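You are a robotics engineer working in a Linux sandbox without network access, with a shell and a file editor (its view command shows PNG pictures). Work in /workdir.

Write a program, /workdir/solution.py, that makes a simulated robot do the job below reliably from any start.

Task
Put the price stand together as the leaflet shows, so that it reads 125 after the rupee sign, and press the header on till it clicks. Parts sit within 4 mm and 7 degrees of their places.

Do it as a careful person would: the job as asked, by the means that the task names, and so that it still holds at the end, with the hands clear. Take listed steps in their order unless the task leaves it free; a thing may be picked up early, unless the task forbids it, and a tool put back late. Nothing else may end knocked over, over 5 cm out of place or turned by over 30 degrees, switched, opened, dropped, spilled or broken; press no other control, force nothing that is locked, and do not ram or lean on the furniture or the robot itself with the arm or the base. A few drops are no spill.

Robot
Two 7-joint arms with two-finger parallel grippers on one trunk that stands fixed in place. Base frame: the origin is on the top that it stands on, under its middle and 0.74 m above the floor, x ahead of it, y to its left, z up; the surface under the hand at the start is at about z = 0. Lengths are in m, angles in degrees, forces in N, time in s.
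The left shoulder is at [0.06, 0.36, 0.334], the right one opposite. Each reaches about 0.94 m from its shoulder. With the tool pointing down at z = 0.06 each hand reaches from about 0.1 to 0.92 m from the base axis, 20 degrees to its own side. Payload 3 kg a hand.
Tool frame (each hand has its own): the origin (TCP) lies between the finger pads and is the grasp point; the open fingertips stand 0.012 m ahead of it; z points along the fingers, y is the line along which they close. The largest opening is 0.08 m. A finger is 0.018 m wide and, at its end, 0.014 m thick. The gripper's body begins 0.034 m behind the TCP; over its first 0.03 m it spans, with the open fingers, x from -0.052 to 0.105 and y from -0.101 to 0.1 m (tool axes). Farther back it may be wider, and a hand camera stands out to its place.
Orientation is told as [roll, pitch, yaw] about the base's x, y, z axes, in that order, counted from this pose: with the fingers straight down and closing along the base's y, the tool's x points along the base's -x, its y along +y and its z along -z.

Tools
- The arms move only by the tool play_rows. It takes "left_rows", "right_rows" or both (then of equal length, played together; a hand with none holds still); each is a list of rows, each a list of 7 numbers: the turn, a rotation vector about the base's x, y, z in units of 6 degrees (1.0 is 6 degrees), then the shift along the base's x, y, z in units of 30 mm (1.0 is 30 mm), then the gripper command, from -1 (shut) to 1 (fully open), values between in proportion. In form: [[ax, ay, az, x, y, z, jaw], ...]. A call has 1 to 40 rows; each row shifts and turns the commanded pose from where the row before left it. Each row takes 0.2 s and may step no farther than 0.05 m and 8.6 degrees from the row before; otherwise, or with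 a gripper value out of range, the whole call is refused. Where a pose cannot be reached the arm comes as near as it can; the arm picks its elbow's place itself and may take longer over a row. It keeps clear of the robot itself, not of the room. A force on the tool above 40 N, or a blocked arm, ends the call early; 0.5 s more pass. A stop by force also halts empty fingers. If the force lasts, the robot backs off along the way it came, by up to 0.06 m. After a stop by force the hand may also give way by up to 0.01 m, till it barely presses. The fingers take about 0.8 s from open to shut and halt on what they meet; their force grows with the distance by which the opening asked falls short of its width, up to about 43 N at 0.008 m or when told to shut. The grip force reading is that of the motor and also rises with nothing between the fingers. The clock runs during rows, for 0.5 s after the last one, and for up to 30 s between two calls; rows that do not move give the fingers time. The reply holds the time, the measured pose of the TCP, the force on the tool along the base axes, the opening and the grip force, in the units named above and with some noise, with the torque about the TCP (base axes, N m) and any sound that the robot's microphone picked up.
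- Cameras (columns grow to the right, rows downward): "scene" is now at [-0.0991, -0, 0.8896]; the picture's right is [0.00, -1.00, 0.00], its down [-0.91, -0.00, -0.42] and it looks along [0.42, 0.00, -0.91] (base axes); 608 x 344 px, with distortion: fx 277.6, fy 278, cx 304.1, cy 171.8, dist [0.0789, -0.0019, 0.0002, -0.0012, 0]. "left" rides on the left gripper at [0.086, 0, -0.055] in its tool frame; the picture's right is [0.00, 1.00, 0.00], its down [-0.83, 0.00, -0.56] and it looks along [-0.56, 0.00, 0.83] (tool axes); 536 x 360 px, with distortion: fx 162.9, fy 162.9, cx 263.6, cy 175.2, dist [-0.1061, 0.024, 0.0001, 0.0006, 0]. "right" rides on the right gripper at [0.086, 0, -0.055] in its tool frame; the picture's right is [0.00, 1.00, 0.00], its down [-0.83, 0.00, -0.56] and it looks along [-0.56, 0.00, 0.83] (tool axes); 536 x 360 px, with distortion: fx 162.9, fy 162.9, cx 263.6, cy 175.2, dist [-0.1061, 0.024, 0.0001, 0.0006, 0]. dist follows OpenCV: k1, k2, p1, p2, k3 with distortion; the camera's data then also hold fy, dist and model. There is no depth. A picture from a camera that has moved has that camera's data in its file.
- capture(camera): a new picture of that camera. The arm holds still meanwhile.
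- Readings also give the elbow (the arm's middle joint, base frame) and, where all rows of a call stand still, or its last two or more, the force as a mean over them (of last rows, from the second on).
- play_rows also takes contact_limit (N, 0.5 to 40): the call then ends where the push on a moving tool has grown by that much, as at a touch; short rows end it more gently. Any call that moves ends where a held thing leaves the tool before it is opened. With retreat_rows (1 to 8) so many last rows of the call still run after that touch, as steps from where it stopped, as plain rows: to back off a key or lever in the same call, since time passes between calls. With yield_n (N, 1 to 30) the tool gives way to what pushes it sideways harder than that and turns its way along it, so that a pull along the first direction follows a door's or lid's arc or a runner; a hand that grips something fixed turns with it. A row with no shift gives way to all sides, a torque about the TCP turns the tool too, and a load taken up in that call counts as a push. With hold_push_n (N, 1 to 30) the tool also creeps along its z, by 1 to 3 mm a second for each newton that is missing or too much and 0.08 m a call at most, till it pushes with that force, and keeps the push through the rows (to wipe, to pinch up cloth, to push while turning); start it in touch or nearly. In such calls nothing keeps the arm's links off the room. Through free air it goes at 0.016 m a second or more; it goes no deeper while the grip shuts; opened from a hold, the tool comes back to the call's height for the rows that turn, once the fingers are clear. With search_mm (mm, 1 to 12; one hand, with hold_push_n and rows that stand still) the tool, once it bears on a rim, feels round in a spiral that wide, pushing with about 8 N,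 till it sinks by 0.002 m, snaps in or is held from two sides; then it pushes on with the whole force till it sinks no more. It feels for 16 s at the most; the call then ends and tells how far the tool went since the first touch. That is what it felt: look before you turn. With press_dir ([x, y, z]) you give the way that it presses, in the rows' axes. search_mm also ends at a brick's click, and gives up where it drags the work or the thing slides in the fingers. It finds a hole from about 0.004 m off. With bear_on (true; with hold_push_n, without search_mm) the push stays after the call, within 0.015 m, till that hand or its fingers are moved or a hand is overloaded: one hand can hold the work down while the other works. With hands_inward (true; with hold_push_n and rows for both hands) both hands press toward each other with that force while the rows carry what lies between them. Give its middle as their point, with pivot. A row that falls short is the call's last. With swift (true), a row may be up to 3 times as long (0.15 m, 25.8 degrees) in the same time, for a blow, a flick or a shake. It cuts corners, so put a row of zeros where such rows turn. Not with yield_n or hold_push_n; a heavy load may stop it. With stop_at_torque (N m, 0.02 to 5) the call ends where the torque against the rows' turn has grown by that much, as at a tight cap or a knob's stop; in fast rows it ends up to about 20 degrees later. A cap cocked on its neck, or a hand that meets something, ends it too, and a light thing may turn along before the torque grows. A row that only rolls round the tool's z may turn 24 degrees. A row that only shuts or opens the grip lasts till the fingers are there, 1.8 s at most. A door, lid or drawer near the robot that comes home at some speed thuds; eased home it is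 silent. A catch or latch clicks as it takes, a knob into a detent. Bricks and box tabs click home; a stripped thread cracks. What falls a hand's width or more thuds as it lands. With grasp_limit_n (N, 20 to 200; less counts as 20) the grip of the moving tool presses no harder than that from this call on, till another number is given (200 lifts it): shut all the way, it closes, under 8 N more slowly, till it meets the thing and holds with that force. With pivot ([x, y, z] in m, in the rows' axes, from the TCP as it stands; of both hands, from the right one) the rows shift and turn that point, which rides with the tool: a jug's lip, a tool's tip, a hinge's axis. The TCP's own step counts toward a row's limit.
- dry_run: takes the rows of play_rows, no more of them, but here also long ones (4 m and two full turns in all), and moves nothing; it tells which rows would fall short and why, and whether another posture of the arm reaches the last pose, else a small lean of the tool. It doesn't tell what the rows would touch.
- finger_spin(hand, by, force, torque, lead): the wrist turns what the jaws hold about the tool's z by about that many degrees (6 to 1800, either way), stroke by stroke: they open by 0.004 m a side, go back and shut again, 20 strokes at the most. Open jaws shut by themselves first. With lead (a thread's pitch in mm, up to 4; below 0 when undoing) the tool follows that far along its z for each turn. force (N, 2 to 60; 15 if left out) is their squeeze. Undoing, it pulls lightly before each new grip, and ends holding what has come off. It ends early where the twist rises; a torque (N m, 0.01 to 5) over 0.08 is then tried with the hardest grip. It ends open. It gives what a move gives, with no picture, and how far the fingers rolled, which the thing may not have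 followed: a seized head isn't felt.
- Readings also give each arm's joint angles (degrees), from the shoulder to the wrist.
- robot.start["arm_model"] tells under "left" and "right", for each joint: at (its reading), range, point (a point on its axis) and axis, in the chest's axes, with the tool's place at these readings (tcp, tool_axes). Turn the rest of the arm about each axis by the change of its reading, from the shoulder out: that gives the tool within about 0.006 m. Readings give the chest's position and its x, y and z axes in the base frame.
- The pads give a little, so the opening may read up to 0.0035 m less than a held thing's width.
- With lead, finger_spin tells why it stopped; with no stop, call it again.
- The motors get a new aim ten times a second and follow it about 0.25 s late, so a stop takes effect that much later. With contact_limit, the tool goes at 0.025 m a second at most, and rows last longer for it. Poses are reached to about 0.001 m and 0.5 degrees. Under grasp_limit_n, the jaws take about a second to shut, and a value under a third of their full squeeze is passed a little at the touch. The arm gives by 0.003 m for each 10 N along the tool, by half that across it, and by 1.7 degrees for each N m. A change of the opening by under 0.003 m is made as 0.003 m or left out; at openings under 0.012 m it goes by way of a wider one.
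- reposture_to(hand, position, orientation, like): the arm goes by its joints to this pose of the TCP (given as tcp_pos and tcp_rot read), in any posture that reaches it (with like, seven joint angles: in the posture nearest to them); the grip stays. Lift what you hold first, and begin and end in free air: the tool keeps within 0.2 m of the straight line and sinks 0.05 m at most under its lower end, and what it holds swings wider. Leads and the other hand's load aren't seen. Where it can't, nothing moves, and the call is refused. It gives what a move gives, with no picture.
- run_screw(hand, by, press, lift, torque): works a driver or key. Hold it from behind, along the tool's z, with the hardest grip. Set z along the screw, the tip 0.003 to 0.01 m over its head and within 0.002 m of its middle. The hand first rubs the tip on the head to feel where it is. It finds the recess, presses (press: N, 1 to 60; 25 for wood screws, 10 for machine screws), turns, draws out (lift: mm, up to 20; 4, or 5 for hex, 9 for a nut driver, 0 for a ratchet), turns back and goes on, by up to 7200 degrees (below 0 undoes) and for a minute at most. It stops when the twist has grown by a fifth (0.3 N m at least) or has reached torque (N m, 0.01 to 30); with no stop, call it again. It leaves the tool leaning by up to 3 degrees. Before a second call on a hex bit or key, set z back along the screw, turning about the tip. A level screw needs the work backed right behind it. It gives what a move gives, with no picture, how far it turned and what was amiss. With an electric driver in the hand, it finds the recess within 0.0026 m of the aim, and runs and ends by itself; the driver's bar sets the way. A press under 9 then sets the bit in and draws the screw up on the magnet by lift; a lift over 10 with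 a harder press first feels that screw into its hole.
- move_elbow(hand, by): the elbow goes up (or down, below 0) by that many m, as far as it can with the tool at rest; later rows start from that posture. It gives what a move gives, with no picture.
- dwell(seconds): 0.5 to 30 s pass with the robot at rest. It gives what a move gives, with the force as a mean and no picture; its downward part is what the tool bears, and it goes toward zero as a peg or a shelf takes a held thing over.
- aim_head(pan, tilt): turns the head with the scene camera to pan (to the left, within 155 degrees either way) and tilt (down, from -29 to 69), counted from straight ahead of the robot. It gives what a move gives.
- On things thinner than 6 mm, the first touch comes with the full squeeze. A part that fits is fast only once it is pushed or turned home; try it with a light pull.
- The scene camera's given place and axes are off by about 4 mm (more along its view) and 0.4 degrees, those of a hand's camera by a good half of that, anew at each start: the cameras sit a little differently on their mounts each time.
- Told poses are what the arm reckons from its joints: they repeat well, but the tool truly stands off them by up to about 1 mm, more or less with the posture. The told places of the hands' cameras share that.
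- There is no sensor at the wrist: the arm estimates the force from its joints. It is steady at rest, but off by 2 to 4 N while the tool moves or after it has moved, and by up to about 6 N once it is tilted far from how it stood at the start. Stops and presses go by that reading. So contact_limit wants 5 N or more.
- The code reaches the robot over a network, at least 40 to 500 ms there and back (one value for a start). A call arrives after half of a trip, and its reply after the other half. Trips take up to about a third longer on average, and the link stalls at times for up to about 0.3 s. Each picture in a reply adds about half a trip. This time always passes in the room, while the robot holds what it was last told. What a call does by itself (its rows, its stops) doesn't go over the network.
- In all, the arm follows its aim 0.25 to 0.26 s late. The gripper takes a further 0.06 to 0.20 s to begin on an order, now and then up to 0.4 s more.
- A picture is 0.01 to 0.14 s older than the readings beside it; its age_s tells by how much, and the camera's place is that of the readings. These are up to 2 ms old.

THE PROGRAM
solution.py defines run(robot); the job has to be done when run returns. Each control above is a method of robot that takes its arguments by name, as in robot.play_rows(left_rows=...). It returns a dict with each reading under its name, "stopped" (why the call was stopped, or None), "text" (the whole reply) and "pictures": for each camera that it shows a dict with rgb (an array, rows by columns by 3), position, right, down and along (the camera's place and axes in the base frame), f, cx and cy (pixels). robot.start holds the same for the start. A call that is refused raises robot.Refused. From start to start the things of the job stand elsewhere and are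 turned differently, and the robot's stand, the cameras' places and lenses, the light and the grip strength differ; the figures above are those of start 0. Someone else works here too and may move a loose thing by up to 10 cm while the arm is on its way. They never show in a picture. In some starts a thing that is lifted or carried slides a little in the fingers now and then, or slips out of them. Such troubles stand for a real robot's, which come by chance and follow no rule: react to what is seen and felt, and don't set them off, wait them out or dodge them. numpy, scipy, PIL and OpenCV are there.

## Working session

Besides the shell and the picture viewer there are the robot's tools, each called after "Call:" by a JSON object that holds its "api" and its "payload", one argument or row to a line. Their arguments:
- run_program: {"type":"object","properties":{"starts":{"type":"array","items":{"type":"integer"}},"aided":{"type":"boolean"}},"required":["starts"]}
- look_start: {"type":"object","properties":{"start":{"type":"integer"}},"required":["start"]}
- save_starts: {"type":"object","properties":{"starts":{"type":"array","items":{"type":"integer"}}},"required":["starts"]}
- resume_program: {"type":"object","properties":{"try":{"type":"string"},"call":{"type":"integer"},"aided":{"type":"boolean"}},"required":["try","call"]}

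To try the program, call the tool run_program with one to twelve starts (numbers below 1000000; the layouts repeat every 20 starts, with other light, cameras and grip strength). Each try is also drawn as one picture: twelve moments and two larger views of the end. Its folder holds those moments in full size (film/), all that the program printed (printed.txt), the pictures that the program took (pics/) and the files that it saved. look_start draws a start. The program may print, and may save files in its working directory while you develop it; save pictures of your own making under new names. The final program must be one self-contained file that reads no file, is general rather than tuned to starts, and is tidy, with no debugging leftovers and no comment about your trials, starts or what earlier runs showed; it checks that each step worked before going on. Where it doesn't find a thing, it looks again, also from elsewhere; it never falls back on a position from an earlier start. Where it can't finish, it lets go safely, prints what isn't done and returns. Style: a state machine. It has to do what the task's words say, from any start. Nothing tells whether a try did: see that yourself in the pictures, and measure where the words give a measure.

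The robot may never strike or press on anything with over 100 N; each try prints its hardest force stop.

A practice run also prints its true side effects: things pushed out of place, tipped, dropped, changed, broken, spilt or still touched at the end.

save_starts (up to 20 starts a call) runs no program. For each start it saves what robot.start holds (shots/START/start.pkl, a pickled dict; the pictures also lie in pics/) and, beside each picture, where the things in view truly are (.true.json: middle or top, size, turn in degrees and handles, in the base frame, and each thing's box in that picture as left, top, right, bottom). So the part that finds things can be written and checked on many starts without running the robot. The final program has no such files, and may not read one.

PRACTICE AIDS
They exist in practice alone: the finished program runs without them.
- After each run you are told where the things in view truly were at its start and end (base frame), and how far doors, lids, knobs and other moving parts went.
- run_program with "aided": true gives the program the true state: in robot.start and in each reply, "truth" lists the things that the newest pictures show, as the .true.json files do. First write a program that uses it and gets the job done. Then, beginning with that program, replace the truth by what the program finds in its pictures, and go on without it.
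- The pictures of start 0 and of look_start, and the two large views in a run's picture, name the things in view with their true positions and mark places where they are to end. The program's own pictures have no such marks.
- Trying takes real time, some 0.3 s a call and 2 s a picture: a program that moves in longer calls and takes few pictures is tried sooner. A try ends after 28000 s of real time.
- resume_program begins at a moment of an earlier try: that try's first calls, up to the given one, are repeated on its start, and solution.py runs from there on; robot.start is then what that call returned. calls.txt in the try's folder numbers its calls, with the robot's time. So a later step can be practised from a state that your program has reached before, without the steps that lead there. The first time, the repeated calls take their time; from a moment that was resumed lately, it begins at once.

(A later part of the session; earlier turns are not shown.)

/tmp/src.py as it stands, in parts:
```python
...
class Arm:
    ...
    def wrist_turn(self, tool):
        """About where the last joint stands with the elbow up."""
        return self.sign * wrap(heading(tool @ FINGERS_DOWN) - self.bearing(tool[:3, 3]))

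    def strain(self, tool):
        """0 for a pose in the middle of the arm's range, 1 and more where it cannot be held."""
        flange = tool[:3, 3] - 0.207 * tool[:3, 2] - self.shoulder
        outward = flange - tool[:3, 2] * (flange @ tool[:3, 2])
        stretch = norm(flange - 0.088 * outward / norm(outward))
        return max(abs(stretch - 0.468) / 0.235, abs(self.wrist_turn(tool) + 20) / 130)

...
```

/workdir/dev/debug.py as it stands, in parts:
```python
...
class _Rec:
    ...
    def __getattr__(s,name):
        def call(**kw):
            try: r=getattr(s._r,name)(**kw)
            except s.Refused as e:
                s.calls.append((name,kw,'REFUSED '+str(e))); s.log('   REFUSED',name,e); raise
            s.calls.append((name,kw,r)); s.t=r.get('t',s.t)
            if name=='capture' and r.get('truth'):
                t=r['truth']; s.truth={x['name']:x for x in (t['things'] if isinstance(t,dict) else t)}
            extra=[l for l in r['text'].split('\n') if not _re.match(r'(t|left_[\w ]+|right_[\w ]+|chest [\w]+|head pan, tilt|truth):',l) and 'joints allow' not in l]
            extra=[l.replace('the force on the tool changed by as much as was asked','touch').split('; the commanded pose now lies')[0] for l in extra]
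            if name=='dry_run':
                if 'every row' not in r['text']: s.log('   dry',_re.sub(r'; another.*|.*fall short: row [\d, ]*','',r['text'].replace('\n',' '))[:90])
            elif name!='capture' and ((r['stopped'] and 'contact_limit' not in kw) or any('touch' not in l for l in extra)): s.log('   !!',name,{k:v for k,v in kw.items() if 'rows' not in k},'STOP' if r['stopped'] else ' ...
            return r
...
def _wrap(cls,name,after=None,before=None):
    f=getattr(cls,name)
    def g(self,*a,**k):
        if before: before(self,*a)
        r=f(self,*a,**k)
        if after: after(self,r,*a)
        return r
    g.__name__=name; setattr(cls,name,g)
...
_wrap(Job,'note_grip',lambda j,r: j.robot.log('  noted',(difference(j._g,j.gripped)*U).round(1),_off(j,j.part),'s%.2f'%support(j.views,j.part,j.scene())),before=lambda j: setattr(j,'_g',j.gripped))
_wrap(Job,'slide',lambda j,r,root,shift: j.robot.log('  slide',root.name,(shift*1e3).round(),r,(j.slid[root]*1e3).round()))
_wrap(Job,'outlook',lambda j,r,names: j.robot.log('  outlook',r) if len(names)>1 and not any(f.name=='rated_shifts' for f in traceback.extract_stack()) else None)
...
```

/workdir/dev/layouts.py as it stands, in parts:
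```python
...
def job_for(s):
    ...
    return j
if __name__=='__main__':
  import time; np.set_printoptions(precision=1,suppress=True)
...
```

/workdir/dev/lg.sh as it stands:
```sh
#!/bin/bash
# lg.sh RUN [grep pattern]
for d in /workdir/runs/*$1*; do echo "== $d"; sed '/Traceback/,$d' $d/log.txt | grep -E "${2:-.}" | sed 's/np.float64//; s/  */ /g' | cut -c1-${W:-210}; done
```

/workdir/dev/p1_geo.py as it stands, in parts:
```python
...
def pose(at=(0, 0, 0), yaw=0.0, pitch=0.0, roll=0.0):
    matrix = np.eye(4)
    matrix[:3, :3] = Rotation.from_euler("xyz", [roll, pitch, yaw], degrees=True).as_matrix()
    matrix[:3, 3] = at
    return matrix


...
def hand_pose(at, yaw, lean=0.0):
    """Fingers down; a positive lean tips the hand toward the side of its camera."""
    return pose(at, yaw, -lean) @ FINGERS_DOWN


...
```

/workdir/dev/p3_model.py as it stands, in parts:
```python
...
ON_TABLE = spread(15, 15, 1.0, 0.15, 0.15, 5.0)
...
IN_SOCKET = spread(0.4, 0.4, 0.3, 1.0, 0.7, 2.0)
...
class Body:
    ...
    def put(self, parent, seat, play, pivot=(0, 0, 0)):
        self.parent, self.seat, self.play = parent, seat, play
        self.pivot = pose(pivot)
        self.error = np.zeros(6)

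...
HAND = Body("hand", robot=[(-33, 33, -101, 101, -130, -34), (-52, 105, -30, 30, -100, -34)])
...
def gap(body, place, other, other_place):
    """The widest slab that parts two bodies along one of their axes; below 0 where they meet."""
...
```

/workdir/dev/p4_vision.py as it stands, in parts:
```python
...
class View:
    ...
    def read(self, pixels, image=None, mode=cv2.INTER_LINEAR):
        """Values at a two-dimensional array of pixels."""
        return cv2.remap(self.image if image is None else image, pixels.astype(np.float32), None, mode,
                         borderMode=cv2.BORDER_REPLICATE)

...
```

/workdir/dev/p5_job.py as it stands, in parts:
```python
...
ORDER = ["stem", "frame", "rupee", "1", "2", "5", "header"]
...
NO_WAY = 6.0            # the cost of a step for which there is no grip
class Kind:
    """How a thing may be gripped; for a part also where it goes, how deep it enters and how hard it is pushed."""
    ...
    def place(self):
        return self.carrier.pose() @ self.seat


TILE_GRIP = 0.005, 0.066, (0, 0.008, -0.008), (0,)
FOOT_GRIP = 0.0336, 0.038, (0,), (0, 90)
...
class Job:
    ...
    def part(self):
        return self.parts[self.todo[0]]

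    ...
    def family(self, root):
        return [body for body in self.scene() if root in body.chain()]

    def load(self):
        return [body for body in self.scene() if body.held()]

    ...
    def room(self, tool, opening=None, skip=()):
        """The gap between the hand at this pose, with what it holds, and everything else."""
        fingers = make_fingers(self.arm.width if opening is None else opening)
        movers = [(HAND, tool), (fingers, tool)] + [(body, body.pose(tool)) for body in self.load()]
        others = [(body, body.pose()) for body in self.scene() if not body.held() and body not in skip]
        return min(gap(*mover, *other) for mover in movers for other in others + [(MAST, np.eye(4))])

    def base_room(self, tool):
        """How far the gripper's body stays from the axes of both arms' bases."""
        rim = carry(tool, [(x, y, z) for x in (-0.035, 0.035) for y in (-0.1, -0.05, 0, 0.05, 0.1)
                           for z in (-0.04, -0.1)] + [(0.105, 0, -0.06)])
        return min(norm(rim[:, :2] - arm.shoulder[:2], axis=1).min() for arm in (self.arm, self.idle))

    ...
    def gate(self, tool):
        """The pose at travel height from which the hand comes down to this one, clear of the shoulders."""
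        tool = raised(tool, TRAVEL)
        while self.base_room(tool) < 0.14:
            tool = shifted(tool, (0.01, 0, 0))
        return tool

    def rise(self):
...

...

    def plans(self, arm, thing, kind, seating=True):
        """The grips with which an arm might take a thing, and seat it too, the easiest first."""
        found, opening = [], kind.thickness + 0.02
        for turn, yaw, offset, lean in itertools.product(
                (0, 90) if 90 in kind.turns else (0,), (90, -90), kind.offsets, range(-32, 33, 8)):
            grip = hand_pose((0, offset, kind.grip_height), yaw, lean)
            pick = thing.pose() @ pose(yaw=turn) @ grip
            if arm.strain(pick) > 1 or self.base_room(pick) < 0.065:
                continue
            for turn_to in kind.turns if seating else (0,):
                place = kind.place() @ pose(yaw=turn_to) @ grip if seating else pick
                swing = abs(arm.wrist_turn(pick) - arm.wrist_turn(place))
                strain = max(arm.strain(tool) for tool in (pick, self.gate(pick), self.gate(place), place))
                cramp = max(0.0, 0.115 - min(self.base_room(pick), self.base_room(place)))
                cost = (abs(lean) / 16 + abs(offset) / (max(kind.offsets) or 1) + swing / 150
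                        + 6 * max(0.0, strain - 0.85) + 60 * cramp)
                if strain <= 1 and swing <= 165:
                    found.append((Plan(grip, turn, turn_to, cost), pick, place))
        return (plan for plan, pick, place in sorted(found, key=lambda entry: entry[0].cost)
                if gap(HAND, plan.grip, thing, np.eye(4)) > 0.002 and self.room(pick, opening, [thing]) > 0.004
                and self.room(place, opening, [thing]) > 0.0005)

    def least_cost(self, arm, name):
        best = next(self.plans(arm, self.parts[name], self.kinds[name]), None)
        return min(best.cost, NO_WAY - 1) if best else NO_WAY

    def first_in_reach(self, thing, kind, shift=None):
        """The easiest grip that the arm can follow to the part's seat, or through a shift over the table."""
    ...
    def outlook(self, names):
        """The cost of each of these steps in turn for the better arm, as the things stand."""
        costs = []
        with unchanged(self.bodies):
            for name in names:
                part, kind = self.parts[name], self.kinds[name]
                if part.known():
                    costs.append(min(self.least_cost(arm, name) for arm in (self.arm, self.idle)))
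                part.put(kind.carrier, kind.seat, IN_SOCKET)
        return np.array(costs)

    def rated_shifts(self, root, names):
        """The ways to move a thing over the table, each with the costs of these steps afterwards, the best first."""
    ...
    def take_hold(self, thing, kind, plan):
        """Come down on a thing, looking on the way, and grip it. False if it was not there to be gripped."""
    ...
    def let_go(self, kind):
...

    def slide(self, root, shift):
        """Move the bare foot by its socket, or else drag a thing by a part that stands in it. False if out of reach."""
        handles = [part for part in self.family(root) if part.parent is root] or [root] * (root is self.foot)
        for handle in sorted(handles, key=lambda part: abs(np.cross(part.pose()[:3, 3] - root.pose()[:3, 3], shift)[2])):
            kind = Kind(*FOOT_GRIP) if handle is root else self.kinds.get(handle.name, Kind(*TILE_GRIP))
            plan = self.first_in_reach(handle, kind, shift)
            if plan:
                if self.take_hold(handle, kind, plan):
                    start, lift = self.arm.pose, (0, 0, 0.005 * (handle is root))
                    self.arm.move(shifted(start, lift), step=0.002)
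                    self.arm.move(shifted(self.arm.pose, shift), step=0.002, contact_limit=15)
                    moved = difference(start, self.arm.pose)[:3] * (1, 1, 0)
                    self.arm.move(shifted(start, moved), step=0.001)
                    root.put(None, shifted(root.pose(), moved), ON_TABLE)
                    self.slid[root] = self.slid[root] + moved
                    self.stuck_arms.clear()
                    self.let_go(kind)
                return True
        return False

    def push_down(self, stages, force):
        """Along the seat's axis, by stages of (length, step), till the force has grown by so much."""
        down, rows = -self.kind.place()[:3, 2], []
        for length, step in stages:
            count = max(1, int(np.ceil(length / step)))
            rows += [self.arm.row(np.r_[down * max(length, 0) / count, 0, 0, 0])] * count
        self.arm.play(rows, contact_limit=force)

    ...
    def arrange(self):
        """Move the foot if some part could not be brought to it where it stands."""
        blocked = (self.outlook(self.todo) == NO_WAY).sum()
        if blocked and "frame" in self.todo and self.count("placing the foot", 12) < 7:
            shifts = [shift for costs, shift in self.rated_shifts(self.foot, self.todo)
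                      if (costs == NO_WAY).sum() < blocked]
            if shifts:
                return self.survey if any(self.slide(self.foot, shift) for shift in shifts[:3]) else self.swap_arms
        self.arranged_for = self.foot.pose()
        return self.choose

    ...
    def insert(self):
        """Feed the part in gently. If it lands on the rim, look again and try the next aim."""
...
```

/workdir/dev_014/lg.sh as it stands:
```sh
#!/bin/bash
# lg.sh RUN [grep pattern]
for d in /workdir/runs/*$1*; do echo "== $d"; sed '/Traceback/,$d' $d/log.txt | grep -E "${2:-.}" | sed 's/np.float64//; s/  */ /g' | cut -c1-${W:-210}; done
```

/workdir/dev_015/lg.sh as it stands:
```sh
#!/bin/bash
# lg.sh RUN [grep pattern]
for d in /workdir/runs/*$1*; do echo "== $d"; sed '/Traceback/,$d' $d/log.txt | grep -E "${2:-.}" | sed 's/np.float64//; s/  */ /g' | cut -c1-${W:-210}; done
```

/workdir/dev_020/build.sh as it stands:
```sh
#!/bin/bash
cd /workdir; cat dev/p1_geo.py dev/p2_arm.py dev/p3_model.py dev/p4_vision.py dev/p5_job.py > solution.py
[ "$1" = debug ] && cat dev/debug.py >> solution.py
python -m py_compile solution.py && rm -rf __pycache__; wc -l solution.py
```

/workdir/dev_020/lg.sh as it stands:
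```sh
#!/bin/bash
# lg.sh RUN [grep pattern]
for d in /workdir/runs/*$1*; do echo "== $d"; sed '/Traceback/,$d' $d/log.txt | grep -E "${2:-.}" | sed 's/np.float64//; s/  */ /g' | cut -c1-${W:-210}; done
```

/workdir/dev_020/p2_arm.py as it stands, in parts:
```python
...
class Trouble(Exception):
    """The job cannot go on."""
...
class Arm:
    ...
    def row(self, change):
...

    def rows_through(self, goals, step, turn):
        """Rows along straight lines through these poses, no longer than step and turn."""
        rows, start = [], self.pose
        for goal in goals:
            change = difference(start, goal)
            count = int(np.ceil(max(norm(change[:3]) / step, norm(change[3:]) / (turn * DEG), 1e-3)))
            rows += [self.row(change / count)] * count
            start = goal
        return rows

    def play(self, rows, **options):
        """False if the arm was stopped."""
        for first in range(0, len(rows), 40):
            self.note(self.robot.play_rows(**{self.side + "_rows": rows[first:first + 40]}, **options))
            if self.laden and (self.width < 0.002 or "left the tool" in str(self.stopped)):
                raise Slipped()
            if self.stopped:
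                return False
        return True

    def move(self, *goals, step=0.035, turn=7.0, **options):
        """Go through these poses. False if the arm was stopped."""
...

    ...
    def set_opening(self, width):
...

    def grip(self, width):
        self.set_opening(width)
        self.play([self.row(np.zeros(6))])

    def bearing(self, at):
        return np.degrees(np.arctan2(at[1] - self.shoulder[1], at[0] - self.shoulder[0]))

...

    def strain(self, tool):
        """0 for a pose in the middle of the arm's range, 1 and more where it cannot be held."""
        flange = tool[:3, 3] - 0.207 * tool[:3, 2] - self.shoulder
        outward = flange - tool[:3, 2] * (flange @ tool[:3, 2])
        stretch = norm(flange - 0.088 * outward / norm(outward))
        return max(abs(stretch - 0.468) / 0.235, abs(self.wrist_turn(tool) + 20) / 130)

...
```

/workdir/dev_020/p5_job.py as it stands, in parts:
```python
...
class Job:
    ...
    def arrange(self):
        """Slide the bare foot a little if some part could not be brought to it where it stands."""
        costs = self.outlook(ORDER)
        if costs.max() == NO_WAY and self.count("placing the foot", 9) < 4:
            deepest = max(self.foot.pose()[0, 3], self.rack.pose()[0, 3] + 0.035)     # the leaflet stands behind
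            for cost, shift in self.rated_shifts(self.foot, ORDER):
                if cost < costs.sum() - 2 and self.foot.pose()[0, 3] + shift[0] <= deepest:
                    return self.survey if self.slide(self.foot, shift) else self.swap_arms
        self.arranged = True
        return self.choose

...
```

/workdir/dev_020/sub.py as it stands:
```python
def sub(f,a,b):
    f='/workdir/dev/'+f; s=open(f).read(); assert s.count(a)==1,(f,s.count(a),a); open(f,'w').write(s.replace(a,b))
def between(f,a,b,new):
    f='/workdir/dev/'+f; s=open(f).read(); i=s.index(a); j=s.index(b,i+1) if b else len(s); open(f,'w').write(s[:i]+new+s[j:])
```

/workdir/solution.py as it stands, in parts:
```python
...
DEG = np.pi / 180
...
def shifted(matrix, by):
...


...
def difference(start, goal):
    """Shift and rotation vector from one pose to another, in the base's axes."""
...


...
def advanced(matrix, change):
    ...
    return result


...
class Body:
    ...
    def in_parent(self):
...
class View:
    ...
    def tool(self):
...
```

Call:
{"api": "run_program", "payload": {
  "starts": [119],
  "aided": true
}}

```text
start 119: the program ran to its end; ended at 267 s after 191 calls; force stops 0; side effects: none; picture: runs/021_start119/film.png
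truly, at the start (base frame, m): price stand foot middle [0.215, 0.057, 0.023], turned 80.0 degrees; square stem middle [0.208, 0.264, 0.049], turned -85.0 degrees; price frame middle [0.34, 0.275, 0.057], turned -85.0 degrees; rupee sign tile middle [0.234, -0.213, 0.043], turned -91.0 degrees; figure one tile middle [0.303, -0.279, 0.065], turned -91.0 degrees; figure two tile middle [0.305, -0.151, 0.065], turned -91.0 degrees; figure five tile middle [0.235, -0.149, 0.043], turned -91.0 degrees; offer header middle [0.266, 0.269, 0.053], turned -85.0 degrees; price stand leaflet middle [0.514, 0.102, 0.133], turned -85.0 degrees; figure three tile middle [0.304, -0.215, 0.065], turned -91.0 degrees; parts holder middle [0.275, 0.27, 0.017], turned -85.0 degrees; tile holder middle [0.269, -0.214, 0.02], turned -91.0 degrees; figure seven tile middle [0.233, -0.277, 0.043], turned -91.0 degrees
truly, at the end (base frame, m): price stand foot middle [0.229, 0.056, 0.023], turned 80.0 degrees; square stem middle [0.229, 0.056, 0.057], turned -100.0 degrees; price frame middle [0.23, 0.056, 0.118], turned -101.0 degrees; rupee sign tile middle [0.234, -0.213, 0.043], turned -91.0 degrees; figure one tile middle [0.303, -0.279, 0.065], turned -91.0 degrees; figure two tile middle [0.305, -0.151, 0.065], turned -91.0 degrees; figure five tile middle [0.235, -0.149, 0.043], turned -91.0 degrees; offer header middle [0.266, 0.269, 0.053], turned -85.0 degrees; parts holder middle [0.276, 0.27, 0.017], turned -85.0 degrees; figure three tile middle [0.304, -0.215, 0.065], turned -91.0 degrees; price stand leaflet middle [0.514, 0.102, 0.133], turned -85.0 degrees; tile holder middle [0.269, -0.214, 0.02], turned -91.0 degrees; figure seven tile middle [0.233, -0.277,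 0.043], turned -91.0 degrees
Not done: rupee, 1, 2, 5, header (no arm can reach the next part)
```

```bash
cd /workdir; dev/lg.sh 021 'slide|plan |grip|!!|PUT|outlook|ROOM|ARRANGE|dry|trial foot' | head -70; python - <<'E'
import pickle,numpy as np
c=pickle.load(open('/workdir/runs/021_start119/rec.pkl','rb'))['calls']
for i,(n,kw,r) in list(enumerate(c))[28:42]:
    if n=='play_rows':
        s='left'; print(i,np.round(np.sum(kw[s+'_rows'],0)[3:6]*30),r[s+'_tcp_pos'],r[s+'_contact_force'],r[s+'_moment'],r['stopped'],r[s+'_width'])
E
```

```text
== /workdir/runs/021_start119
 14 21.8 trial foot 0.31 [-16.1 -1.9 -0.2]
 14 21.8 trial foot 0.56 [316.7 322.6 -0.1]
 21 33.6 plan l foot c0.0 o0 y-90 l0 0>0
 28 42.3 grip 0.054 0.054 F [-0.4 -0.9 1.6]
 30 45.8 grip 0 0.034 F [-1.6 2.3 1.7]
 34 51.7 grip 0.05 0.0499 F [0.6 0.6 0.4]
 35 53.1 slide foot [80. 0. 0.] True [15. -1. 0.]
 44 65.9 ARRANGE ['stem'] l 
 44 65.9 outlook [0.71 0.11 1.58 0.63 0.07 1.08 0.07]
 60 94.0 plan r stem c0.7 o0 y90 l0 90>90
 67 101.7 grip 0.04 0.04 F [ 1.9 -1.1 0.3]
 69 105.4 grip 0 0.0199 F [ 0.9 0.1 -0.2]
 72 109.3 PUT_BACK ['stem'] r h=212.7 F=[ 0.6 1.5 -0.4] w=19.9 
 76 116.2 grip 0.036 0.036 F [ 1.9 -0.4 -1.4]
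 79 125.8 !! play_rows {} right hand out of reach, approached as far as the arm can: row 21 (row 21: joint 2, 7 at its end (1 is at the shoulder); short by 0.004 m and 4.0 degrees)
 81 126.8 !! play_rows {} right hand out of reach, approached as far as the arm can: row 1 (row 1: joint 2, 7 at its end (1 is at the shoulder); short by 0.006 m and 7.0 degrees)
 83 127.9 !! play_rows {} right hand out of reach, approached as far as the arm can: row 1 (row 1: joint 2, 7 at its end (1 is at the shoulder); short by 0.002 m and 7.0 degrees)
 87 133.8 plan r stem c0.7 o0 y90 l0 90>90
 94 141.6 grip 0.04 0.0396 F [ 1.9 -2.2 0.5]
 99 147.6 grip 0 0.0199 F [ 0.6 -0.1 0.5]
114 168.5 !! play_rows {'hold_push_n': 10, 'search_mm': 3, 'press_dir': [0, 0, -1]} STOP the right tool went since the first touch: [0.0008, -0.0008, -0.0302] | stopped in row 3 (right hand): it sank and bears 
116 171.9 grip 0.036 0.036 F [ 5.2 0.7 -0.2]
123 178.8 plan r frame c0.1 o0 y90 l0 0>0
130 186.9 grip 0.034 0.034 F [1.7 0.4 0.3]
132 190.2 grip 0 0.0139 F [1.3 1.1 0.6]
135 194.3 PUT_BACK ['frame'] r h=154.2 F=[ 0.9 -0.8 -3.6] w=13.9 
139 201.4 grip 0.03 0.03 F [1.1 1.3 2.1]
150 215.5 plan r frame c0.1 o0 y90 l0 0>0
157 224.0 grip 0.034 0.034 F [2.5 1.7 1.3]
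160 228.1 grip 0 0.0139 F [-0.4 -0.6 -0.8]
185 259.3 grip 0.03 0.03 F [3.2 0.1 0.4]
191 266.5 MAKE_ROOM ['rupee'] r 
191 266.5 plan r rupee None
191 266.5 plan r rupee None
191 266.5 plan r rupee None
191 266.5 plan r rupee None
191 266.5 plan r rupee None
191 266.5 plan r rupee None
191 266.5 plan r rupee None
191 266.5 plan r rupee None
191 266.5 plan r rupee None
191 266.5 plan r rupee None
191 266.5 plan r rupee None
191 266.5 plan r rupee None
28 [ -1.  -1. -36.] [0.216, 0.0566, 0.0372] [-0.1, 0.3, 1.4] [-0.01, 0.05, 0.18] None 0.054
29 [0. 0. 0.] [0.2155, 0.0569, 0.0372] [-1.6, 2.3, 1.7] [-0.06, -0.07, 0.2] None 0.034
30 [0. 0. 5.] [0.2158, 0.0564, 0.0382] [0.3, 0.7, -13.3] [-0.07, 0.06, 0.14] None 0.034
31 [78.  0.  0.] [0.2302, 0.0561, 0.0398] [3.1, 0.6, -4.9] [-0.11, 0.34, 0.14] stopped in row 9 (left hand): the force on the tool changed by as much as was asked; the commanded pose now lies on the row's line, as far along as the tool got 0.034
32 [ 0.  0. -3.] [0.2295, 0.0563, 0.0396] [0.5, 1.9, 1.3] [-0.01, 0.48, 0.16] None 0.034
33 [0. 0. 0.] [0.2294, 0.0563, 0.0396] [0.6, 0.6, 0.4] [0.04, 0.14, 0.2] None 0.0499
34 [ 0.  0. 40.] [0.2291, 0.0568, 0.0799] [-1.5, 0.1, 1.0] [0.08, -0.09, 0.12] None 0.0499
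35 [  0.   0. 220.] [0.2289, 0.0563, 0.2996] [-0.6, 1.0, 1.5] [0.05, 0.1, 0.11] None 0.0499
36 [ 71. -46.  20.] [0.2999, 0.0105, 0.3208] [-0.8, -0.2, 0.9] [0.1, 0.0, 0.11] None 0.08
38 [  20. -110.   -1.] [0.32, -0.1005, 0.3205] [-0.7, 0.4, 2.1] [0.11, -0.01, 0.31] None 0.08
40 [-20. 101.  -1.] [0.2993, 0.0005, 0.3194] [-0.9, -0.7, 1.8] [0.03, -0.1, 0.21] None 0.08
```

```bash
cd /workdir; dev/lg.sh 021 | sed -n '/^18[5-9]/,$p' | head -12; cat > /tmp/t.py <<'E'
import sys; sys.argv=['x']
exec(open('/workdir/dev/layouts.py').read().split("if __name__")[0])
np.set_printoptions(precision=3,suppress=True)
j=job_for(19); j.foot.put(None,pose((0.229,0.056,0),-10),ON_TABLE)
for n in('stem','frame'): j.parts[n].put(j.kinds[n].carrier,j.kinds[n].seat,IN_SOCKET)
thing,kind=j.parts['rupee'],j.kinds['rupee']
for arm in(j.arm,j.idle):
  for yaw,lean in itertools.product((90,-90),range(-32,33,8)):
    grip=hand_pose((0,0,kind.grip_height),yaw,lean); pick=thing.pose()@grip; place=kind.place()@grip
    st=[arm.strain(t) for t in(pick,j.gate(pick),j.gate(place),place)]
    if max(st)<1.2: print(arm.side,yaw,lean,np.array(st),'swing %.0f'%abs(arm.wrist_turn(pick)-arm.wrist_turn(place)),'base %.3f %.3f'%(j.base_room(pick),j.base_room(place)),'room %.4f %.4f %.4f'%(gap(HAND,grip,thing,np.eye(4)),j.room(pick,.025,[thing]),j.room(place,.025,[thing])),'wrist %.0f %.0f'%(arm.wrist_turn(pick),arm.wrist_turn(place)))
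E
python /tmp/t.py; python - <<'E'
import pickle,numpy as np
c=pickle.load(open('/workdir/runs/021_start119/rec.pkl','rb'))['calls']
for i,(n,kw,r) in list(enumerate(c))[50:86]:
    if n in('play_rows','reposture_to') and i not in range(60,70):
        s='right'; print(i,r[s+'_tcp_pos'],r[s+'_tcp_rot'],r[s+'_joint angles'])
E
```

```text
185 259.3 grip 0.03 0.03 F [3.2 0.1 0.4]
186 260.9 CHECK ['frame'] r h=40.2 F=[ 0.4 0.5 -1.5] w=30.0 
190 263.8 track True 2 foot s0.92 T[ 0.4 1.2 -0.5]/-0.1/t0 ; frame s0.95 [ 0. -0. -0.1 -0.2 -0.1 -0.4] T[-0.4 1.2 -0.4]/0.2/t0 ; stem s0.00 [ 0.1 -0. -0.1 0.1 0.1 -0.3] T[ 0.5 1.1 -0.8]/-0.4/t0
190 263.8 track True 2 foot s0.92 T[ 0.4 1.2 -0.5]/-0.1/t0 ; frame s0.95 [ 0.1 -0. -0.1 -0.2 -0.2 -0.4] T[-0.4 1.1 -0.4]/0.2/t0 ; stem s0.00 [ 0.1 -0. -0.1 0.1 0.1 -0.3] T[ 0.6 1.1 -0.8]/-0.4/t0
190 263.8 seen check frame 0.95 z 64.8
190 263.8 CHOOSE ['rupee'] r 
191 266.5 MAKE_ROOM ['rupee'] r 
191 266.5 plan r rupee None
191 266.5 plan r rupee None
191 266.5 plan r rupee None
191 266.5 plan r rupee None
191 266.5 plan r rupee None
left -90 -32 [0.69  0.864 0.52  0.705] swing 30 base 0.098 0.223 room 0.0191 -0.0110 0.0050 wrist -18 -48
left -90 -24 [0.562 0.737 0.595 0.804] swing 30 base 0.105 0.217 room 0.0215 -0.0050 0.0050 wrist -18 -48
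left -90 -16 [0.435 0.605 0.675 0.902] swing 30 base 0.114 0.212 room 0.0242 0.0004 0.0050 wrist -18 -48
left -90 -8 [0.312 0.468 0.758 0.998] swing 30 base 0.124 0.206 room 0.0271 0.0051 0.0050 wrist -18 -48
left -90 0 [0.196 0.317 0.843 1.089] swing 30 base 0.135 0.201 room 0.0301 0.0081 0.0050 wrist -18 -48
left -90 8 [0.09  0.18  0.929 1.173] swing 30 base 0.140 0.191 room 0.0271 0.0051 0.0050 wrist -18 -48
right 90 -32 [0.984 0.751 0.496 0.378] swing 38 base 0.158 0.166 room 0.0191 -0.0110 0.0050 wrist -49 -10
right 90 -24 [1.093 0.82  0.376 0.249] swing 38 base 0.152 0.173 room 0.0215 -0.0050 0.0050 wrist -49 -10
right 90 -16 [1.194 0.893 0.251 0.118] swing 38 base 0.146 0.181 room 0.0242 0.0004 0.0050 wrist -49 -10
50 [0.3007, -0.0154, 0.3596] [0.0, 0.3, 55.0] [53.3, -23.3, 1.6, 138.6, 0.7, 65.0, -0.5]
51 [0.3004, 0.0499, 0.3207] [-0.1, -0.1, -0.1] [46.4, -11.8, 12.8, 133.3, 2.9, 58.3, 57.5]
53 [0.3199, 0.1593, 0.3196] [0.0, -0.2, 45.3] [49.0, 6.3, 15.0, 112.8, -2.0, 60.9, 19.5]
55 [0.3, 0.06, 0.3205] [-0.1, -0.1, 89.8] [47.1, -10.4, 12.7, 132.0, 2.7, 58.1, -31.7]
57 [0.3, 0.14, 0.3195] [0.2, 0.2, 150.2] [50.2, 2.0, 14.3, 118.0, -0.8, 60.2, -85.3]
70 [0.206, 0.2643, 0.1044] [-0.1, -0.4, -175.4] [62.4, 34.6, 15.3, 106.3, -12.5, 40.8, -100.0]
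71 [0.2462, 0.2638, 0.3004] [-0.1, -0.5, -175.4] [58.1, 20.2, 17.3, 97.0, -6.0, 63.9, -107.5]
72 [0.2467, 0.2649, 0.2995] [-0.1, -0.4, -175.4] [58.2, 20.4, 17.3, 96.8, -6.1, 63.8, -107.4]
73 [0.2057, 0.2645, 0.109] [-0.2, 0.1, -175.4] [63.3, 33.9, 14.5, 106.5, -12.4, 40.9, -99.8]
74 [0.2057, 0.2647, 0.0793] [-0.2, -0.4, -175.4] [63.2, 37.4, 14.3, 105.8, -13.2, 38.5, -99.5]
75 [0.2057, 0.2646, 0.0792] [-0.2, -0.4, -175.4] [63.2, 37.4, 14.3, 105.8, -13.2, 38.5, -99.5]
76 [0.2055, 0.2643, 0.1196] [-0.2, -0.4, -175.4] [61.9, 32.9, 15.9, 106.5, -12.1, 42.2, -100.1]
77 [0.2459, 0.2637, 0.3] [-0.2, -0.4, -175.4] [55.9, 20.4, 19.9, 97.1, -7.1, 63.8, -106.8]
78 [0.2873, 0.0964, 0.3167] [-0.2, 0.2, -37.1] [-5.4, 98.6, 119.0, 119.7, -82.6, 119.3, -208.7]
80 [0.2871, 0.0964, 0.3167] [-0.3, 0.1, -37.2] [-5.3, 98.5, 119.0, 119.7, -82.6, 119.4, -208.7]
82 [0.2861, 0.096, 0.3163] [-0.3, 0.1, -36.6] [-5.4, 98.5, 119.0, 119.9, -82.4, 119.3, -209.0]
84 [0.3007, 0.1411, 0.3193] [0.0, -0.1, 149.5] [-10.8, 65.4, 102.3, 112.6, -62.6, 91.0, -44.8]
```

```bash
cd /workdir; cat > /tmp/e.py <<'E'
exec(open('/workdir/dev/sub.py').read())
J='p5_job.py'; A='p2_arm.py'
between(A,"    def rows_through(","    def play(",'''    def rows_through(self, goals, step, turn):
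        """Rows along straight lines through these poses, no longer than step and turn."""
        rows, start = [], self.pose
        for goal in goals:
            stops, swing = [start, goal], self.wound(goal) - self.wound(start)
            if abs(swing) > 150:        # the short way round may lead past the wrist's stop
                stops.insert(1, advanced(start, np.r_[difference(start, goal)[:3], 0, 0, swing * DEG] / 2))
            for change in map(difference, stops, stops[1:]):
                count = int(np.ceil(max(norm(change[:3]) / step, norm(change[3:]) / (turn * DEG), 1e-3)))
                rows += [self.row(change / count)] * count
            start = goal
        return rows

''')
sub(A,'''    def strain(self, tool):''','''    def wound(self, tool):
        """The hand's heading as the sum of the turns of shoulder and wrist."""
        return self.bearing(tool[:3, 3]) + self.sign * self.wrist_turn(tool)

    def strain(self, tool):''')
sub(J,"def plans(self, arm, thing, kind, seating=True):","def plans(self, arm, thing, kind, seating=True, most_strain=1.02):")
sub(J,"if arm.strain(pick) > 1 or","if arm.strain(pick) > most_strain or")
sub(J,"if strain <= 1 and swing <= 165:","if strain <= most_strain and swing <= 165:")
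sub(J,'''    def least_cost(self, arm, name):
        best = next(self.plans(arm, self.parts[name], self.kinds[name]), None)''','''    def least_cost(self, arm, name, **limits):
        best = next(self.plans(arm, self.parts[name], self.kinds[name], **limits), None)''')
sub(J,"The cost of each of these steps in turn for the better arm, as the things stand.","The cost of each of these steps in turn for the better arm, with some reach to spare.")
sub(J,"min(self.least_cost(arm, name) for arm in (self.arm, self.idle))","min(self.least_cost(arm, name, most_strain=0.98) for arm in (self.arm, self.idle))")
between(J,"    def slide(self","    def push_down",'''    def shift_thing(self, root, shift):
        """Carry the bare foot by its socket, or drag a holder by a part that stands in it. False if out of reach."""
        handles = [root] if root is self.foot else [part for part in self.family(root) if part is not root]
        lift = np.array([0, 0, 0.012 if root is self.foot else 0.0])
        for handle in sorted(handles, key=lambda part: norm(np.cross(part.in_parent()[:3, 3], shift)[2:])):
            kind = Kind(*FOOT_GRIP) if handle is root else self.kinds.get(handle.name, Kind(*TILE_GRIP))
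            plan = self.first_in_reach(handle, kind, shift)
            if plan:
                if self.take_hold(handle, kind, plan):
                    start = self.arm.pose
                    if self.arm.move(shifted(start, lift), step=0.002):
                        self.arm.move(shifted(self.arm.pose, shift), step=0.002, contact_limit=15)
                        self.arm.move(shifted(self.arm.pose, -lift), step=0.002)
                    moved = difference(start, self.arm.pose)[:3] * (1, 1, 0)
                    root.put(None, shifted(root.pose(), moved), ON_TABLE)
                    self.slid[root] = self.slid[root] + moved
                    self.stuck_arms.clear()
                    self.let_go(kind)
                return True
        return False

''')
sub(J,"        for handle in sorted(handles, key=lambda part: norm(np.cross(part.in_parent()[:3, 3], shift)[2:])):","        for handle in sorted(handles, key=lambda part: abs(np.cross(difference(root.pose(), part.pose())[:3], shift)[2])):")
s=open('/workdir/dev/'+J).read().replace("self.slide(","self.shift_thing(").replace('blocked and "frame" in self.todo','blocked and self.todo == ORDER').replace("(self.outlook(self.todo) == NO_WAY)","(self.outlook(ORDER) == NO_WAY)").replace("self.rated_shifts(self.foot, self.todo)","self.rated_shifts(self.foot, ORDER)").replace("Move the foot if some part","Move the bare foot if some part")
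open('/workdir/dev/'+J,'w').write(s)
sub(J,'''        blocked = (self.outlook(ORDER) == NO_WAY).sum()
        if blocked and self.todo == ORDER and self.count("placing the foot", 12) < 7:''','''        blocked = (self.outlook(ORDER) == NO_WAY).sum() if self.todo == ORDER else 0
        if blocked and self.count("placing the foot", 12) < 7:''')
sub('debug.py',"_wrap(Job,'slide',","_wrap(Job,'shift_thing',")
E
python /tmp/e.py && python dev/layouts.py $(seq 0 19) | grep -e '->' -e ' 6\.' ; dev/build.sh debug && cat >> solution.py <<'E'
_ar=Job.arrange
def arrange(j):
    if not hasattr(j,'_did'):
        j._did=1; j.shift_thing(j.foot,np.array([0.08,0.0,0])); return j.survey
    return _ar(j)
Job.arrange=arrange
_ca=Job.carry
def carry_(j):
    if j.todo[0] in('stem','rupee') and not hasattr(j,'_pb'+j.todo[0]):
        setattr(j,'_pb'+j.todo[0],1); j.rise(); return j.put_back
    if j.todo[0]=='rupee': raise Trouble('test over')
    return _ca(j)
Job.carry=carry_
E
```

```text
2 [] [2.5 0.  0.5 1.  6.  6.  1. ] -> [36. 21.  0.] [2.5 0.  0.4 1.  1.6 0.1 1. ] 11s
8 [] [0.1 0.2 0.3 0.5 0.2 6.  0.1] -> [ 0. 42.  0.] [0.1 0.2 0.3 0.5 0.2 0.2 0.2] 11s
13 [] [0.1 0.  0.4 0.6 0.3 6.  0.1] -> [-25.  14.   0.] [0.1 0.  0.4 0.6 0.3 0.3 0.2] 7s
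16 [] [0.2 0.2 0.3 0.7 0.2 6.  0.2] -> [-29.   0.   0.] [0.2 0.2 0.3 0.6 0.2 0.2 0.2] 10s
19 [] [0.7 0.1 6.  0.8 0.1 0.6 0.1] -> [-21. -36.   0.] [0.7 0.1 1.2 0.3 0.  0.  0.1] 10s
1456 solution.py
```

Call:
{"api": "run_program", "payload": {
  "starts": [119],
  "aided": true
}}

```text
start 119: the program ran to its end; ended at 315 s after 215 calls; force stops 1, the hardest at 40 N; side effects: none; picture: runs/022_start119/film.png
truly, at the start (base frame, m): price stand foot middle [0.215, 0.057, 0.023], turned 80.0 degrees; square stem middle [0.208, 0.264, 0.049], turned -85.0 degrees; price frame middle [0.34, 0.275, 0.057], turned -85.0 degrees; rupee sign tile middle [0.234, -0.213, 0.043], turned -91.0 degrees; figure one tile middle [0.303, -0.279, 0.065], turned -91.0 degrees; figure two tile middle [0.305, -0.151, 0.065], turned -91.0 degrees; figure five tile middle [0.235, -0.149, 0.043], turned -91.0 degrees; offer header middle [0.266, 0.269, 0.053], turned -85.0 degrees; price stand leaflet middle [0.514, 0.102, 0.133], turned -85.0 degrees; figure three tile middle [0.304, -0.215, 0.065], turned -91.0 degrees; parts holder middle [0.275, 0.27, 0.017], turned -85.0 degrees; tile holder middle [0.269, -0.214, 0.02], turned -91.0 degrees; figure seven tile middle [0.233, -0.277, 0.043], turned -91.0 degrees
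truly, at the end (base frame, m): price stand foot middle [0.296, 0.057, 0.023], turned 80.0 degrees; square stem middle [0.295, 0.057, 0.057], turned -100.0 degrees; price frame middle [0.295, 0.057, 0.118], turned -101.0 degrees; rupee sign tile middle [0.204, -0.213, 0.023], turned -89.0 degrees; figure one tile middle [0.303, -0.278, 0.065], turned -91.0 degrees; figure two tile middle [0.305, -0.15, 0.065], turned -91.0 degrees; figure five tile middle [0.235, -0.149, 0.043], turned -91.0 degrees; offer header middle [0.266, 0.269, 0.053], turned -85.0 degrees; figure three tile middle [0.304, -0.214, 0.065], turned -91.0 degrees; figure seven tile middle [0.233, -0.277, 0.043], turned -91.0 degrees; tile holder middle [0.269, -0.213, 0.02], turned -91.0 degrees; rakhi packet middle [-0.035, -0.675, 0.009], turned -87.0 degrees; price stand leaflet middle [0.514, 0.102, 0.133], turned -85.0 degrees
Not done: rupee, 1, 2, 5, header (test over)
```

```bash
cd /workdir; dev/lg.sh 022 'slide|plan |!!|PUT|outlook|ROOM|ARRANGE|dry|BACK|LOST|GIVE|SLIDE' | head -70; python - <<'E'
import pickle,numpy as np
c=pickle.load(open('/workdir/runs/022_start119/rec.pkl','rb'))['calls']
for i,(n,kw,r) in list(enumerate(c))[28:36]+list(enumerate(c))[165:]:
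    if n=='play_rows':
        s='left' if 'left_rows' in kw else 'right'; print(i,np.round(np.sum(kw[s+'_rows'],0)[3:6]*30),r[s+'_tcp_pos'],r[s+'_contact_force'],str(r['stopped'])[:60],r[s+'_width'])
E
```

```text
== /workdir/runs/022_start119
 21 33.5 plan l foot c0.0 o0 y-90 l0 0>0
 32 47.2 !! play_rows {} STOP stops so far: 1, the hardest at 40 N | stopped in row 1 (left hand): the force on the tool passed its limit at 40 N (the readings are from after the stop); the commanded pose is no
 33 49.3 !! play_rows {} stops so far: 1, the hardest at 40 N
 34 57.9 !! play_rows {'contact_limit': 15} stops so far: 1, the hardest at 40 N
 35 59.9 !! play_rows {} stops so far: 1, the hardest at 40 N
 36 60.9 !! play_rows {} stops so far: 1, the hardest at 40 N
 37 62.4 !! play_rows {} stops so far: 1, the hardest at 40 N
 37 62.4 slide foot [80. 0. 0.] True [80. -1. 0.]
 38 64.4 !! play_rows {} stops so far: 1, the hardest at 40 N
 39 68.0 !! play_rows {} stops so far: 1, the hardest at 40 N
 41 70.3 !! play_rows {} stops so far: 1, the hardest at 40 N
 43 72.5 !! play_rows {} stops so far: 1, the hardest at 40 N
 45 75.1 !! play_rows {} stops so far: 1, the hardest at 40 N
 46 75.1 ARRANGE ['stem'] l 
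 46 75.1 outlook [0.68 0.06 0.58 0.19 0.99 0.14 0.02]
 47 77.9 !! play_rows {} stops so far: 1, the hardest at 40 N
 48 80.7 !! reposture_to {'hand': 'left', 'position': [0.4199, 0.36, 0.38], 'orientation': [0.0, 0.0, 0.0], 'like': [0.0, -36.0, 0.0, 140.0, 0.0, 65.0, 0.0]} stops so far: 1, the hardest at 40 N
 49 83.3 !! reposture_to {'hand': 'left', 'position': [0.2120425742266518, 0.6862708033331939, 0.38], 'orientation': [0.0, 0.0, 65.0], 'like': [-65.0, -36.0, 0.0, 140.0, 0.0, 65.0, 0.0]} stops so far: 1, the ha
 50 86.6 !! reposture_to {'hand': 'left', 'position': [-0.25964285041113877, 0.6908963081557795, 0.33], 'orientation': [0.0, 0.0, 134.0], 'like': [-134.0, -12.999999999999993, 0.0, 140.0, 0.0, 65.0, 0.0]} stops
 51 89.3 !! reposture_to {'hand': 'right', 'position': [0.2120425742266518, -0.6862708033331939, 0.38], 'orientation': [0.0, 0.0, -65.0], 'like': [-65.0, -36.0, 0.0, 140.0, 0.0, 65.0, 0.0]} stops so far: 1, the
 52 92.0 !! reposture_to {'hand': 'right', 'position': [0.4199, -0.36, 0.38], 'orientation': [0.0, 0.0, 0.0], 'like': [0.0, -36.0, 0.0, 140.0, 0.0, 65.0, 0.0]} stops so far: 1, the hardest at 40 N
 53 94.5 !! reposture_to {'hand': 'right', 'position': [0.3008021032674394, -0.015956141398623447, 0.36], 'orientation': [0.0, 0.0, 55.0], 'like': [55.0, -22.200000000000003, 0.0, 140.0, 0.0, 65.0, 0.0]} stops 
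 54 96.7 !! play_rows {} stops so far: 1, the hardest at 40 N
 56 99.1 !! play_rows {} stops so far: 1, the hardest at 40 N
 58 101.3 !! play_rows {} stops so far: 1, the hardest at 40 N
 60 104.0 !! play_rows {} stops so far: 1, the hardest at 40 N
 62 104.0 plan r stem c0.6 o0 y90 l0 90>90
 63 106.6 !! play_rows {} stops so far: 1, the hardest at 40 N
 65 108.7 !! play_rows {} stops so far: 1, the hardest at 40 N
 67 109.9 !! play_rows {} stops so far: 1, the hardest at 40 N
 69 111.5 !! play_rows {} stops so far: 1, the hardest at 40 N
 70 113.7 !! play_rows {'contact_limit': 8} stops so far: 1, the hardest at 40 N
 71 114.6 !! play_rows {'contact_limit': 6} stops so far: 1, the hardest at 40 N
 72 115.4 !! play_rows {'contact_limit': 6} stops so far: 1, the hardest at 40 N
 73 116.6 !! play_rows {} stops so far: 1, the hardest at 40 N
 75 118.7 !! play_rows {} stops so far: 1, the hardest at 40 N
 76 120.5 !! play_rows {} stops so far: 1, the hardest at 40 N
 76 120.5 PUT_BACK ['stem'] r h=210.9 F=[-0.5 -0.8 -0.8] w=19.9 
 77 121.4 !! play_rows {} stops so far: 1, the hardest at 40 N
 78 123.2 !! play_rows {} stops so far: 1, the hardest at 40 N
 79 126.6 !! play_rows {'contact_limit': 6} STOP stops so far: 1, the hardest at 40 N | stopped in row 12 (right hand): touch
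 80 127.6 !! play_rows {} stops so far: 1, the hardest at 40 N
 81 129.2 !! play_rows {} stops so far: 1, the hardest at 40 N
 82 131.1 !! play_rows {} stops so far: 1, the hardest at 40 N
 83 137.3 !! play_rows {} stops so far: 1, the hardest at 40 N
 85 139.6 !! play_rows {} stops so far: 1, the hardest at 40 N
 87 141.8 !! play_rows {} stops so far: 1, the hardest at 40 N
 89 144.5 !! play_rows {} stops so far: 1, the hardest at 40 N
 91 144.5 plan r stem c0.6 o0 y90 l0 90>90
 92 147.1 !! play_rows {} stops so far: 1, the hardest at 40 N
 94 149.0 !! play_rows {} stops so far: 1, the hardest at 40 N
 96 150.3 !! play_rows {} stops so far: 1, the hardest at 40 N
 98 151.9 !! play_rows {} stops so far: 1, the hardest at 40 N
 99 153.9 !! play_rows {'contact_limit': 8} stops so far: 1, the hardest at 40 N
100 155.1 !! play_rows {} stops so far: 1, the hardest at 40 N
102 157.2 !! play_rows {} stops so far: 1, the hardest at 40 N
103 159.2 !! play_rows {} stops so far: 1, the hardest at 40 N
104 161.8 !! play_rows {} stops so far: 1, the hardest at 40 N
106 163.7 !! play_rows {} stops so far: 1, the hardest at 40 N
108 165.2 !! play_rows {} stops so far: 1, the hardest at 40 N
110 166.5 !! play_rows {} stops so far: 1, the hardest at 40 N
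111 167.9 !! play_rows {'contact_limit': 6} stops so far: 1, the hardest at 40 N
113 169.5 !! play_rows {'contact_limit': 6} stops so far: 1, the hardest at 40 N
114 170.3 !! play_rows {'contact_limit': 6} stops so far: 1, the hardest at 40 N
115 172.9 !! play_rows {'contact_limit': 6} STOP stops so far: 1, the hardest at 40 N | stopped in row 9 (right hand): touch
116 177.6 !! play_rows {'hold_push_n': 10, 'search_mm': 3, 'press_dir': [0, 0, -1]} STOP the right tool went since the first touch: [0.0016, -0.0006, -0.0304] | stops so far: 1, the hardest at 40 N | stopped in
117 179.9 !! play_rows {'contact_limit': 20} STOP stops so far: 1, the hardest at 40 N | stopped in row 8 (right hand): touch
118 181.0 !! play_rows {} stops so far: 1, the hardest at 40 N
119 182.6 !! play_rows {} stops so far: 1, the hardest at 40 N
28 [ -1.  -0. -36.] [0.2155, 0.0571, 0.0373] [0.0, 0.6, 1.4] None 0.054
29 [1. 0. 1.] [0.2156, 0.057, 0.0383] [0.3, 0.5, 0.6] None 0.054
30 [1. 0. 1.] [0.2163, 0.0576, 0.0393] [0.2, 0.6, 1.6] None 0.054
31 [0. 0. 0.] [0.2155, 0.0583, 0.0393] [0.3, 0.5, 1.7] stopped in row 1 (left hand): the force on the tool passed i 0.034
32 [ 0.  0. 12.] [0.215, 0.0576, 0.0513] [0.2, 0.6, -14.6] None 0.034
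33 [80.  0.  0.] [0.2957, 0.0578, 0.0517] [-0.1, -0.7, -15.0] None 0.034
34 [  0.   0. -12.] [0.2954, 0.0578, 0.0398] [-0.3, -0.8, -14.4] None 0.034
35 [0. 0. 0.] [0.2958, 0.0576, 0.04] [0.0, -0.9, 0.6] None 0.0499
167 [ -0.  -6. -40.] [0.3002, 0.0097, 0.3203] [0.7, 1.1, 2.0] None 0.08
169 [  20. -110.   -0.] [0.32, -0.1005, 0.32] [-1.1, 0.4, 1.3] None 0.08
171 [-20. 101.   0.] [0.2998, 0.0009, 0.3201] [-0.3, -0.5, 1.3] None 0.08
173 [  0. -81.  -0.] [0.2992, -0.0804, 0.3194] [-2.0, 1.0, 1.8] None 0.08
176 [ -54. -132.  -19.] [0.2452, -0.2123, 0.3003] [0.1, 0.1, 1.2] None 0.06
178 [  20.   -2. -166.] [0.2653, -0.2144, 0.1346] [-0.3, 0.2, 1.2] None 0.06
180 [-30.   1. -25.] [0.2352, -0.2126, 0.1087] [-0.3, -0.2, 0.5] None 0.06
182 [0. 0. 0.] [0.2352, -0.2127, 0.1091] [-0.3, 0.1, 0.4] None 0.025
183 [ -0.   0. -35.] [0.2352, -0.213, 0.0738] [-0.9, 1.5, 2.0] None 0.025
184 [0. 0. 0.] [0.2351, -0.2129, 0.0737] [-1.0, 1.4, 2.3] None 0.0045
186 [ 0.  0. 25.] [0.2349, -0.2132, 0.0991] [-1.0, -0.7, 1.4] None 0.0045
187 [ 10.   0. 201.] [0.2446, -0.2132, 0.2994] [0.2, -0.8, 2.4] None 0.0043
188 [0. 1. 1.] [0.2448, -0.2124, 0.3003] [0.1, -1.0, 2.6] None 0.0043
189 [ -10.    0. -197.] [0.2353, -0.2119, 0.1038] [0.3, -0.2, 1.7] None 0.0043
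190 [ -1.  -0. -33.] [0.235, -0.2125, 0.0738] [-1.4, 0.3, 2.2] stopped in row 12 (left hand): the force on the tool changed 0.0043
191 [0. 0. 0.] [0.2352, -0.2115, 0.074] [-1.0, 0.2, 1.7] None 0.0215
192 [ 0.  0. 40.] [0.235, -0.2112, 0.114] [-1.1, -0.4, 1.0] None 0.0215
193 [ 10.   0. 186.] [0.2446, -0.2118, 0.2998] [0.2, -0.6, 1.6] None 0.0215
194 [ 55. 222.  20.] [0.3015, 0.0108, 0.3209] [0.3, -0.6, 1.8] None 0.0798
196 [  19. -111.   -1.] [0.3189, -0.1004, 0.3199] [-0.3, 0.2, 1.5] None 0.0798
198 [-19. 100.   0.] [0.3002, -0.0006, 0.3198] [-0.9, -0.5, 1.6] None 0.0798
200 [ -0. -79.   0.] [0.2997, -0.0796, 0.3199] [-0.5, 1.1, 1.5] None 0.0798
203 [ -53. -132.  -20.] [0.2472, -0.2116, 0.3] [0.6, 0.4, 1.7] None 0.0598
205 [  19.   -1. -166.] [0.2665, -0.2138, 0.134] [-0.5, -0.2, 2.8] None 0.0598
207 [-31.   1. -25.] [0.2356, -0.212, 0.1086] [-0.8, 0.1, 1.8] None 0.0598
209 [0. 0. 0.] [0.2356, -0.2119, 0.1085] [-0.8, 0.0, 1.9] None 0.0248
210 [ -0.   0. -35.] [0.2353, -0.2119, 0.0734] [-0.6, 0.0, 0.5] None 0.0248
211 [0. 0. 0.] [0.2353, -0.2119, 0.0735] [-0.5, 0.0, 0.8] None 0.0043
213 [ 0.  0. 25.] [0.2355, -0.2115, 0.0988] [0.0, 0.2, -0.2] None 0.0043
214 [ 10.   0. 201.] [0.2435, -0.2115, 0.2599] [-0.7, 0.3, -0.1] stopped in row 6 (left hand): the held thing left the tool;  0.0
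```

```bash
cd /workdir; cat > /tmp/e.py <<'E'
exec(open('/workdir/dev/sub.py').read())
J='p5_job.py'; A='p2_arm.py'
sub('debug.py',"and 'joints allow' not in l]","and 'joints allow' not in l and not l.startswith('stops so far')]")
sub(A,'''        self.set_opening(width)
        self.play([self.row(np.zeros(6))])
''','''        self.set_opening(width)
        for _ in range(2):
            if self.play([self.row(np.zeros(6))]):
                break
''')
sub(J,"shifted(self.arm.pose, -lift), step=0.002)","shifted(self.arm.pose, -1.1 * lift), step=0.002)")
E
python /tmp/e.py; dev/build.sh debug; rm -rf dev_023; cp -r dev dev_023
```

```text
1458 solution.py
```

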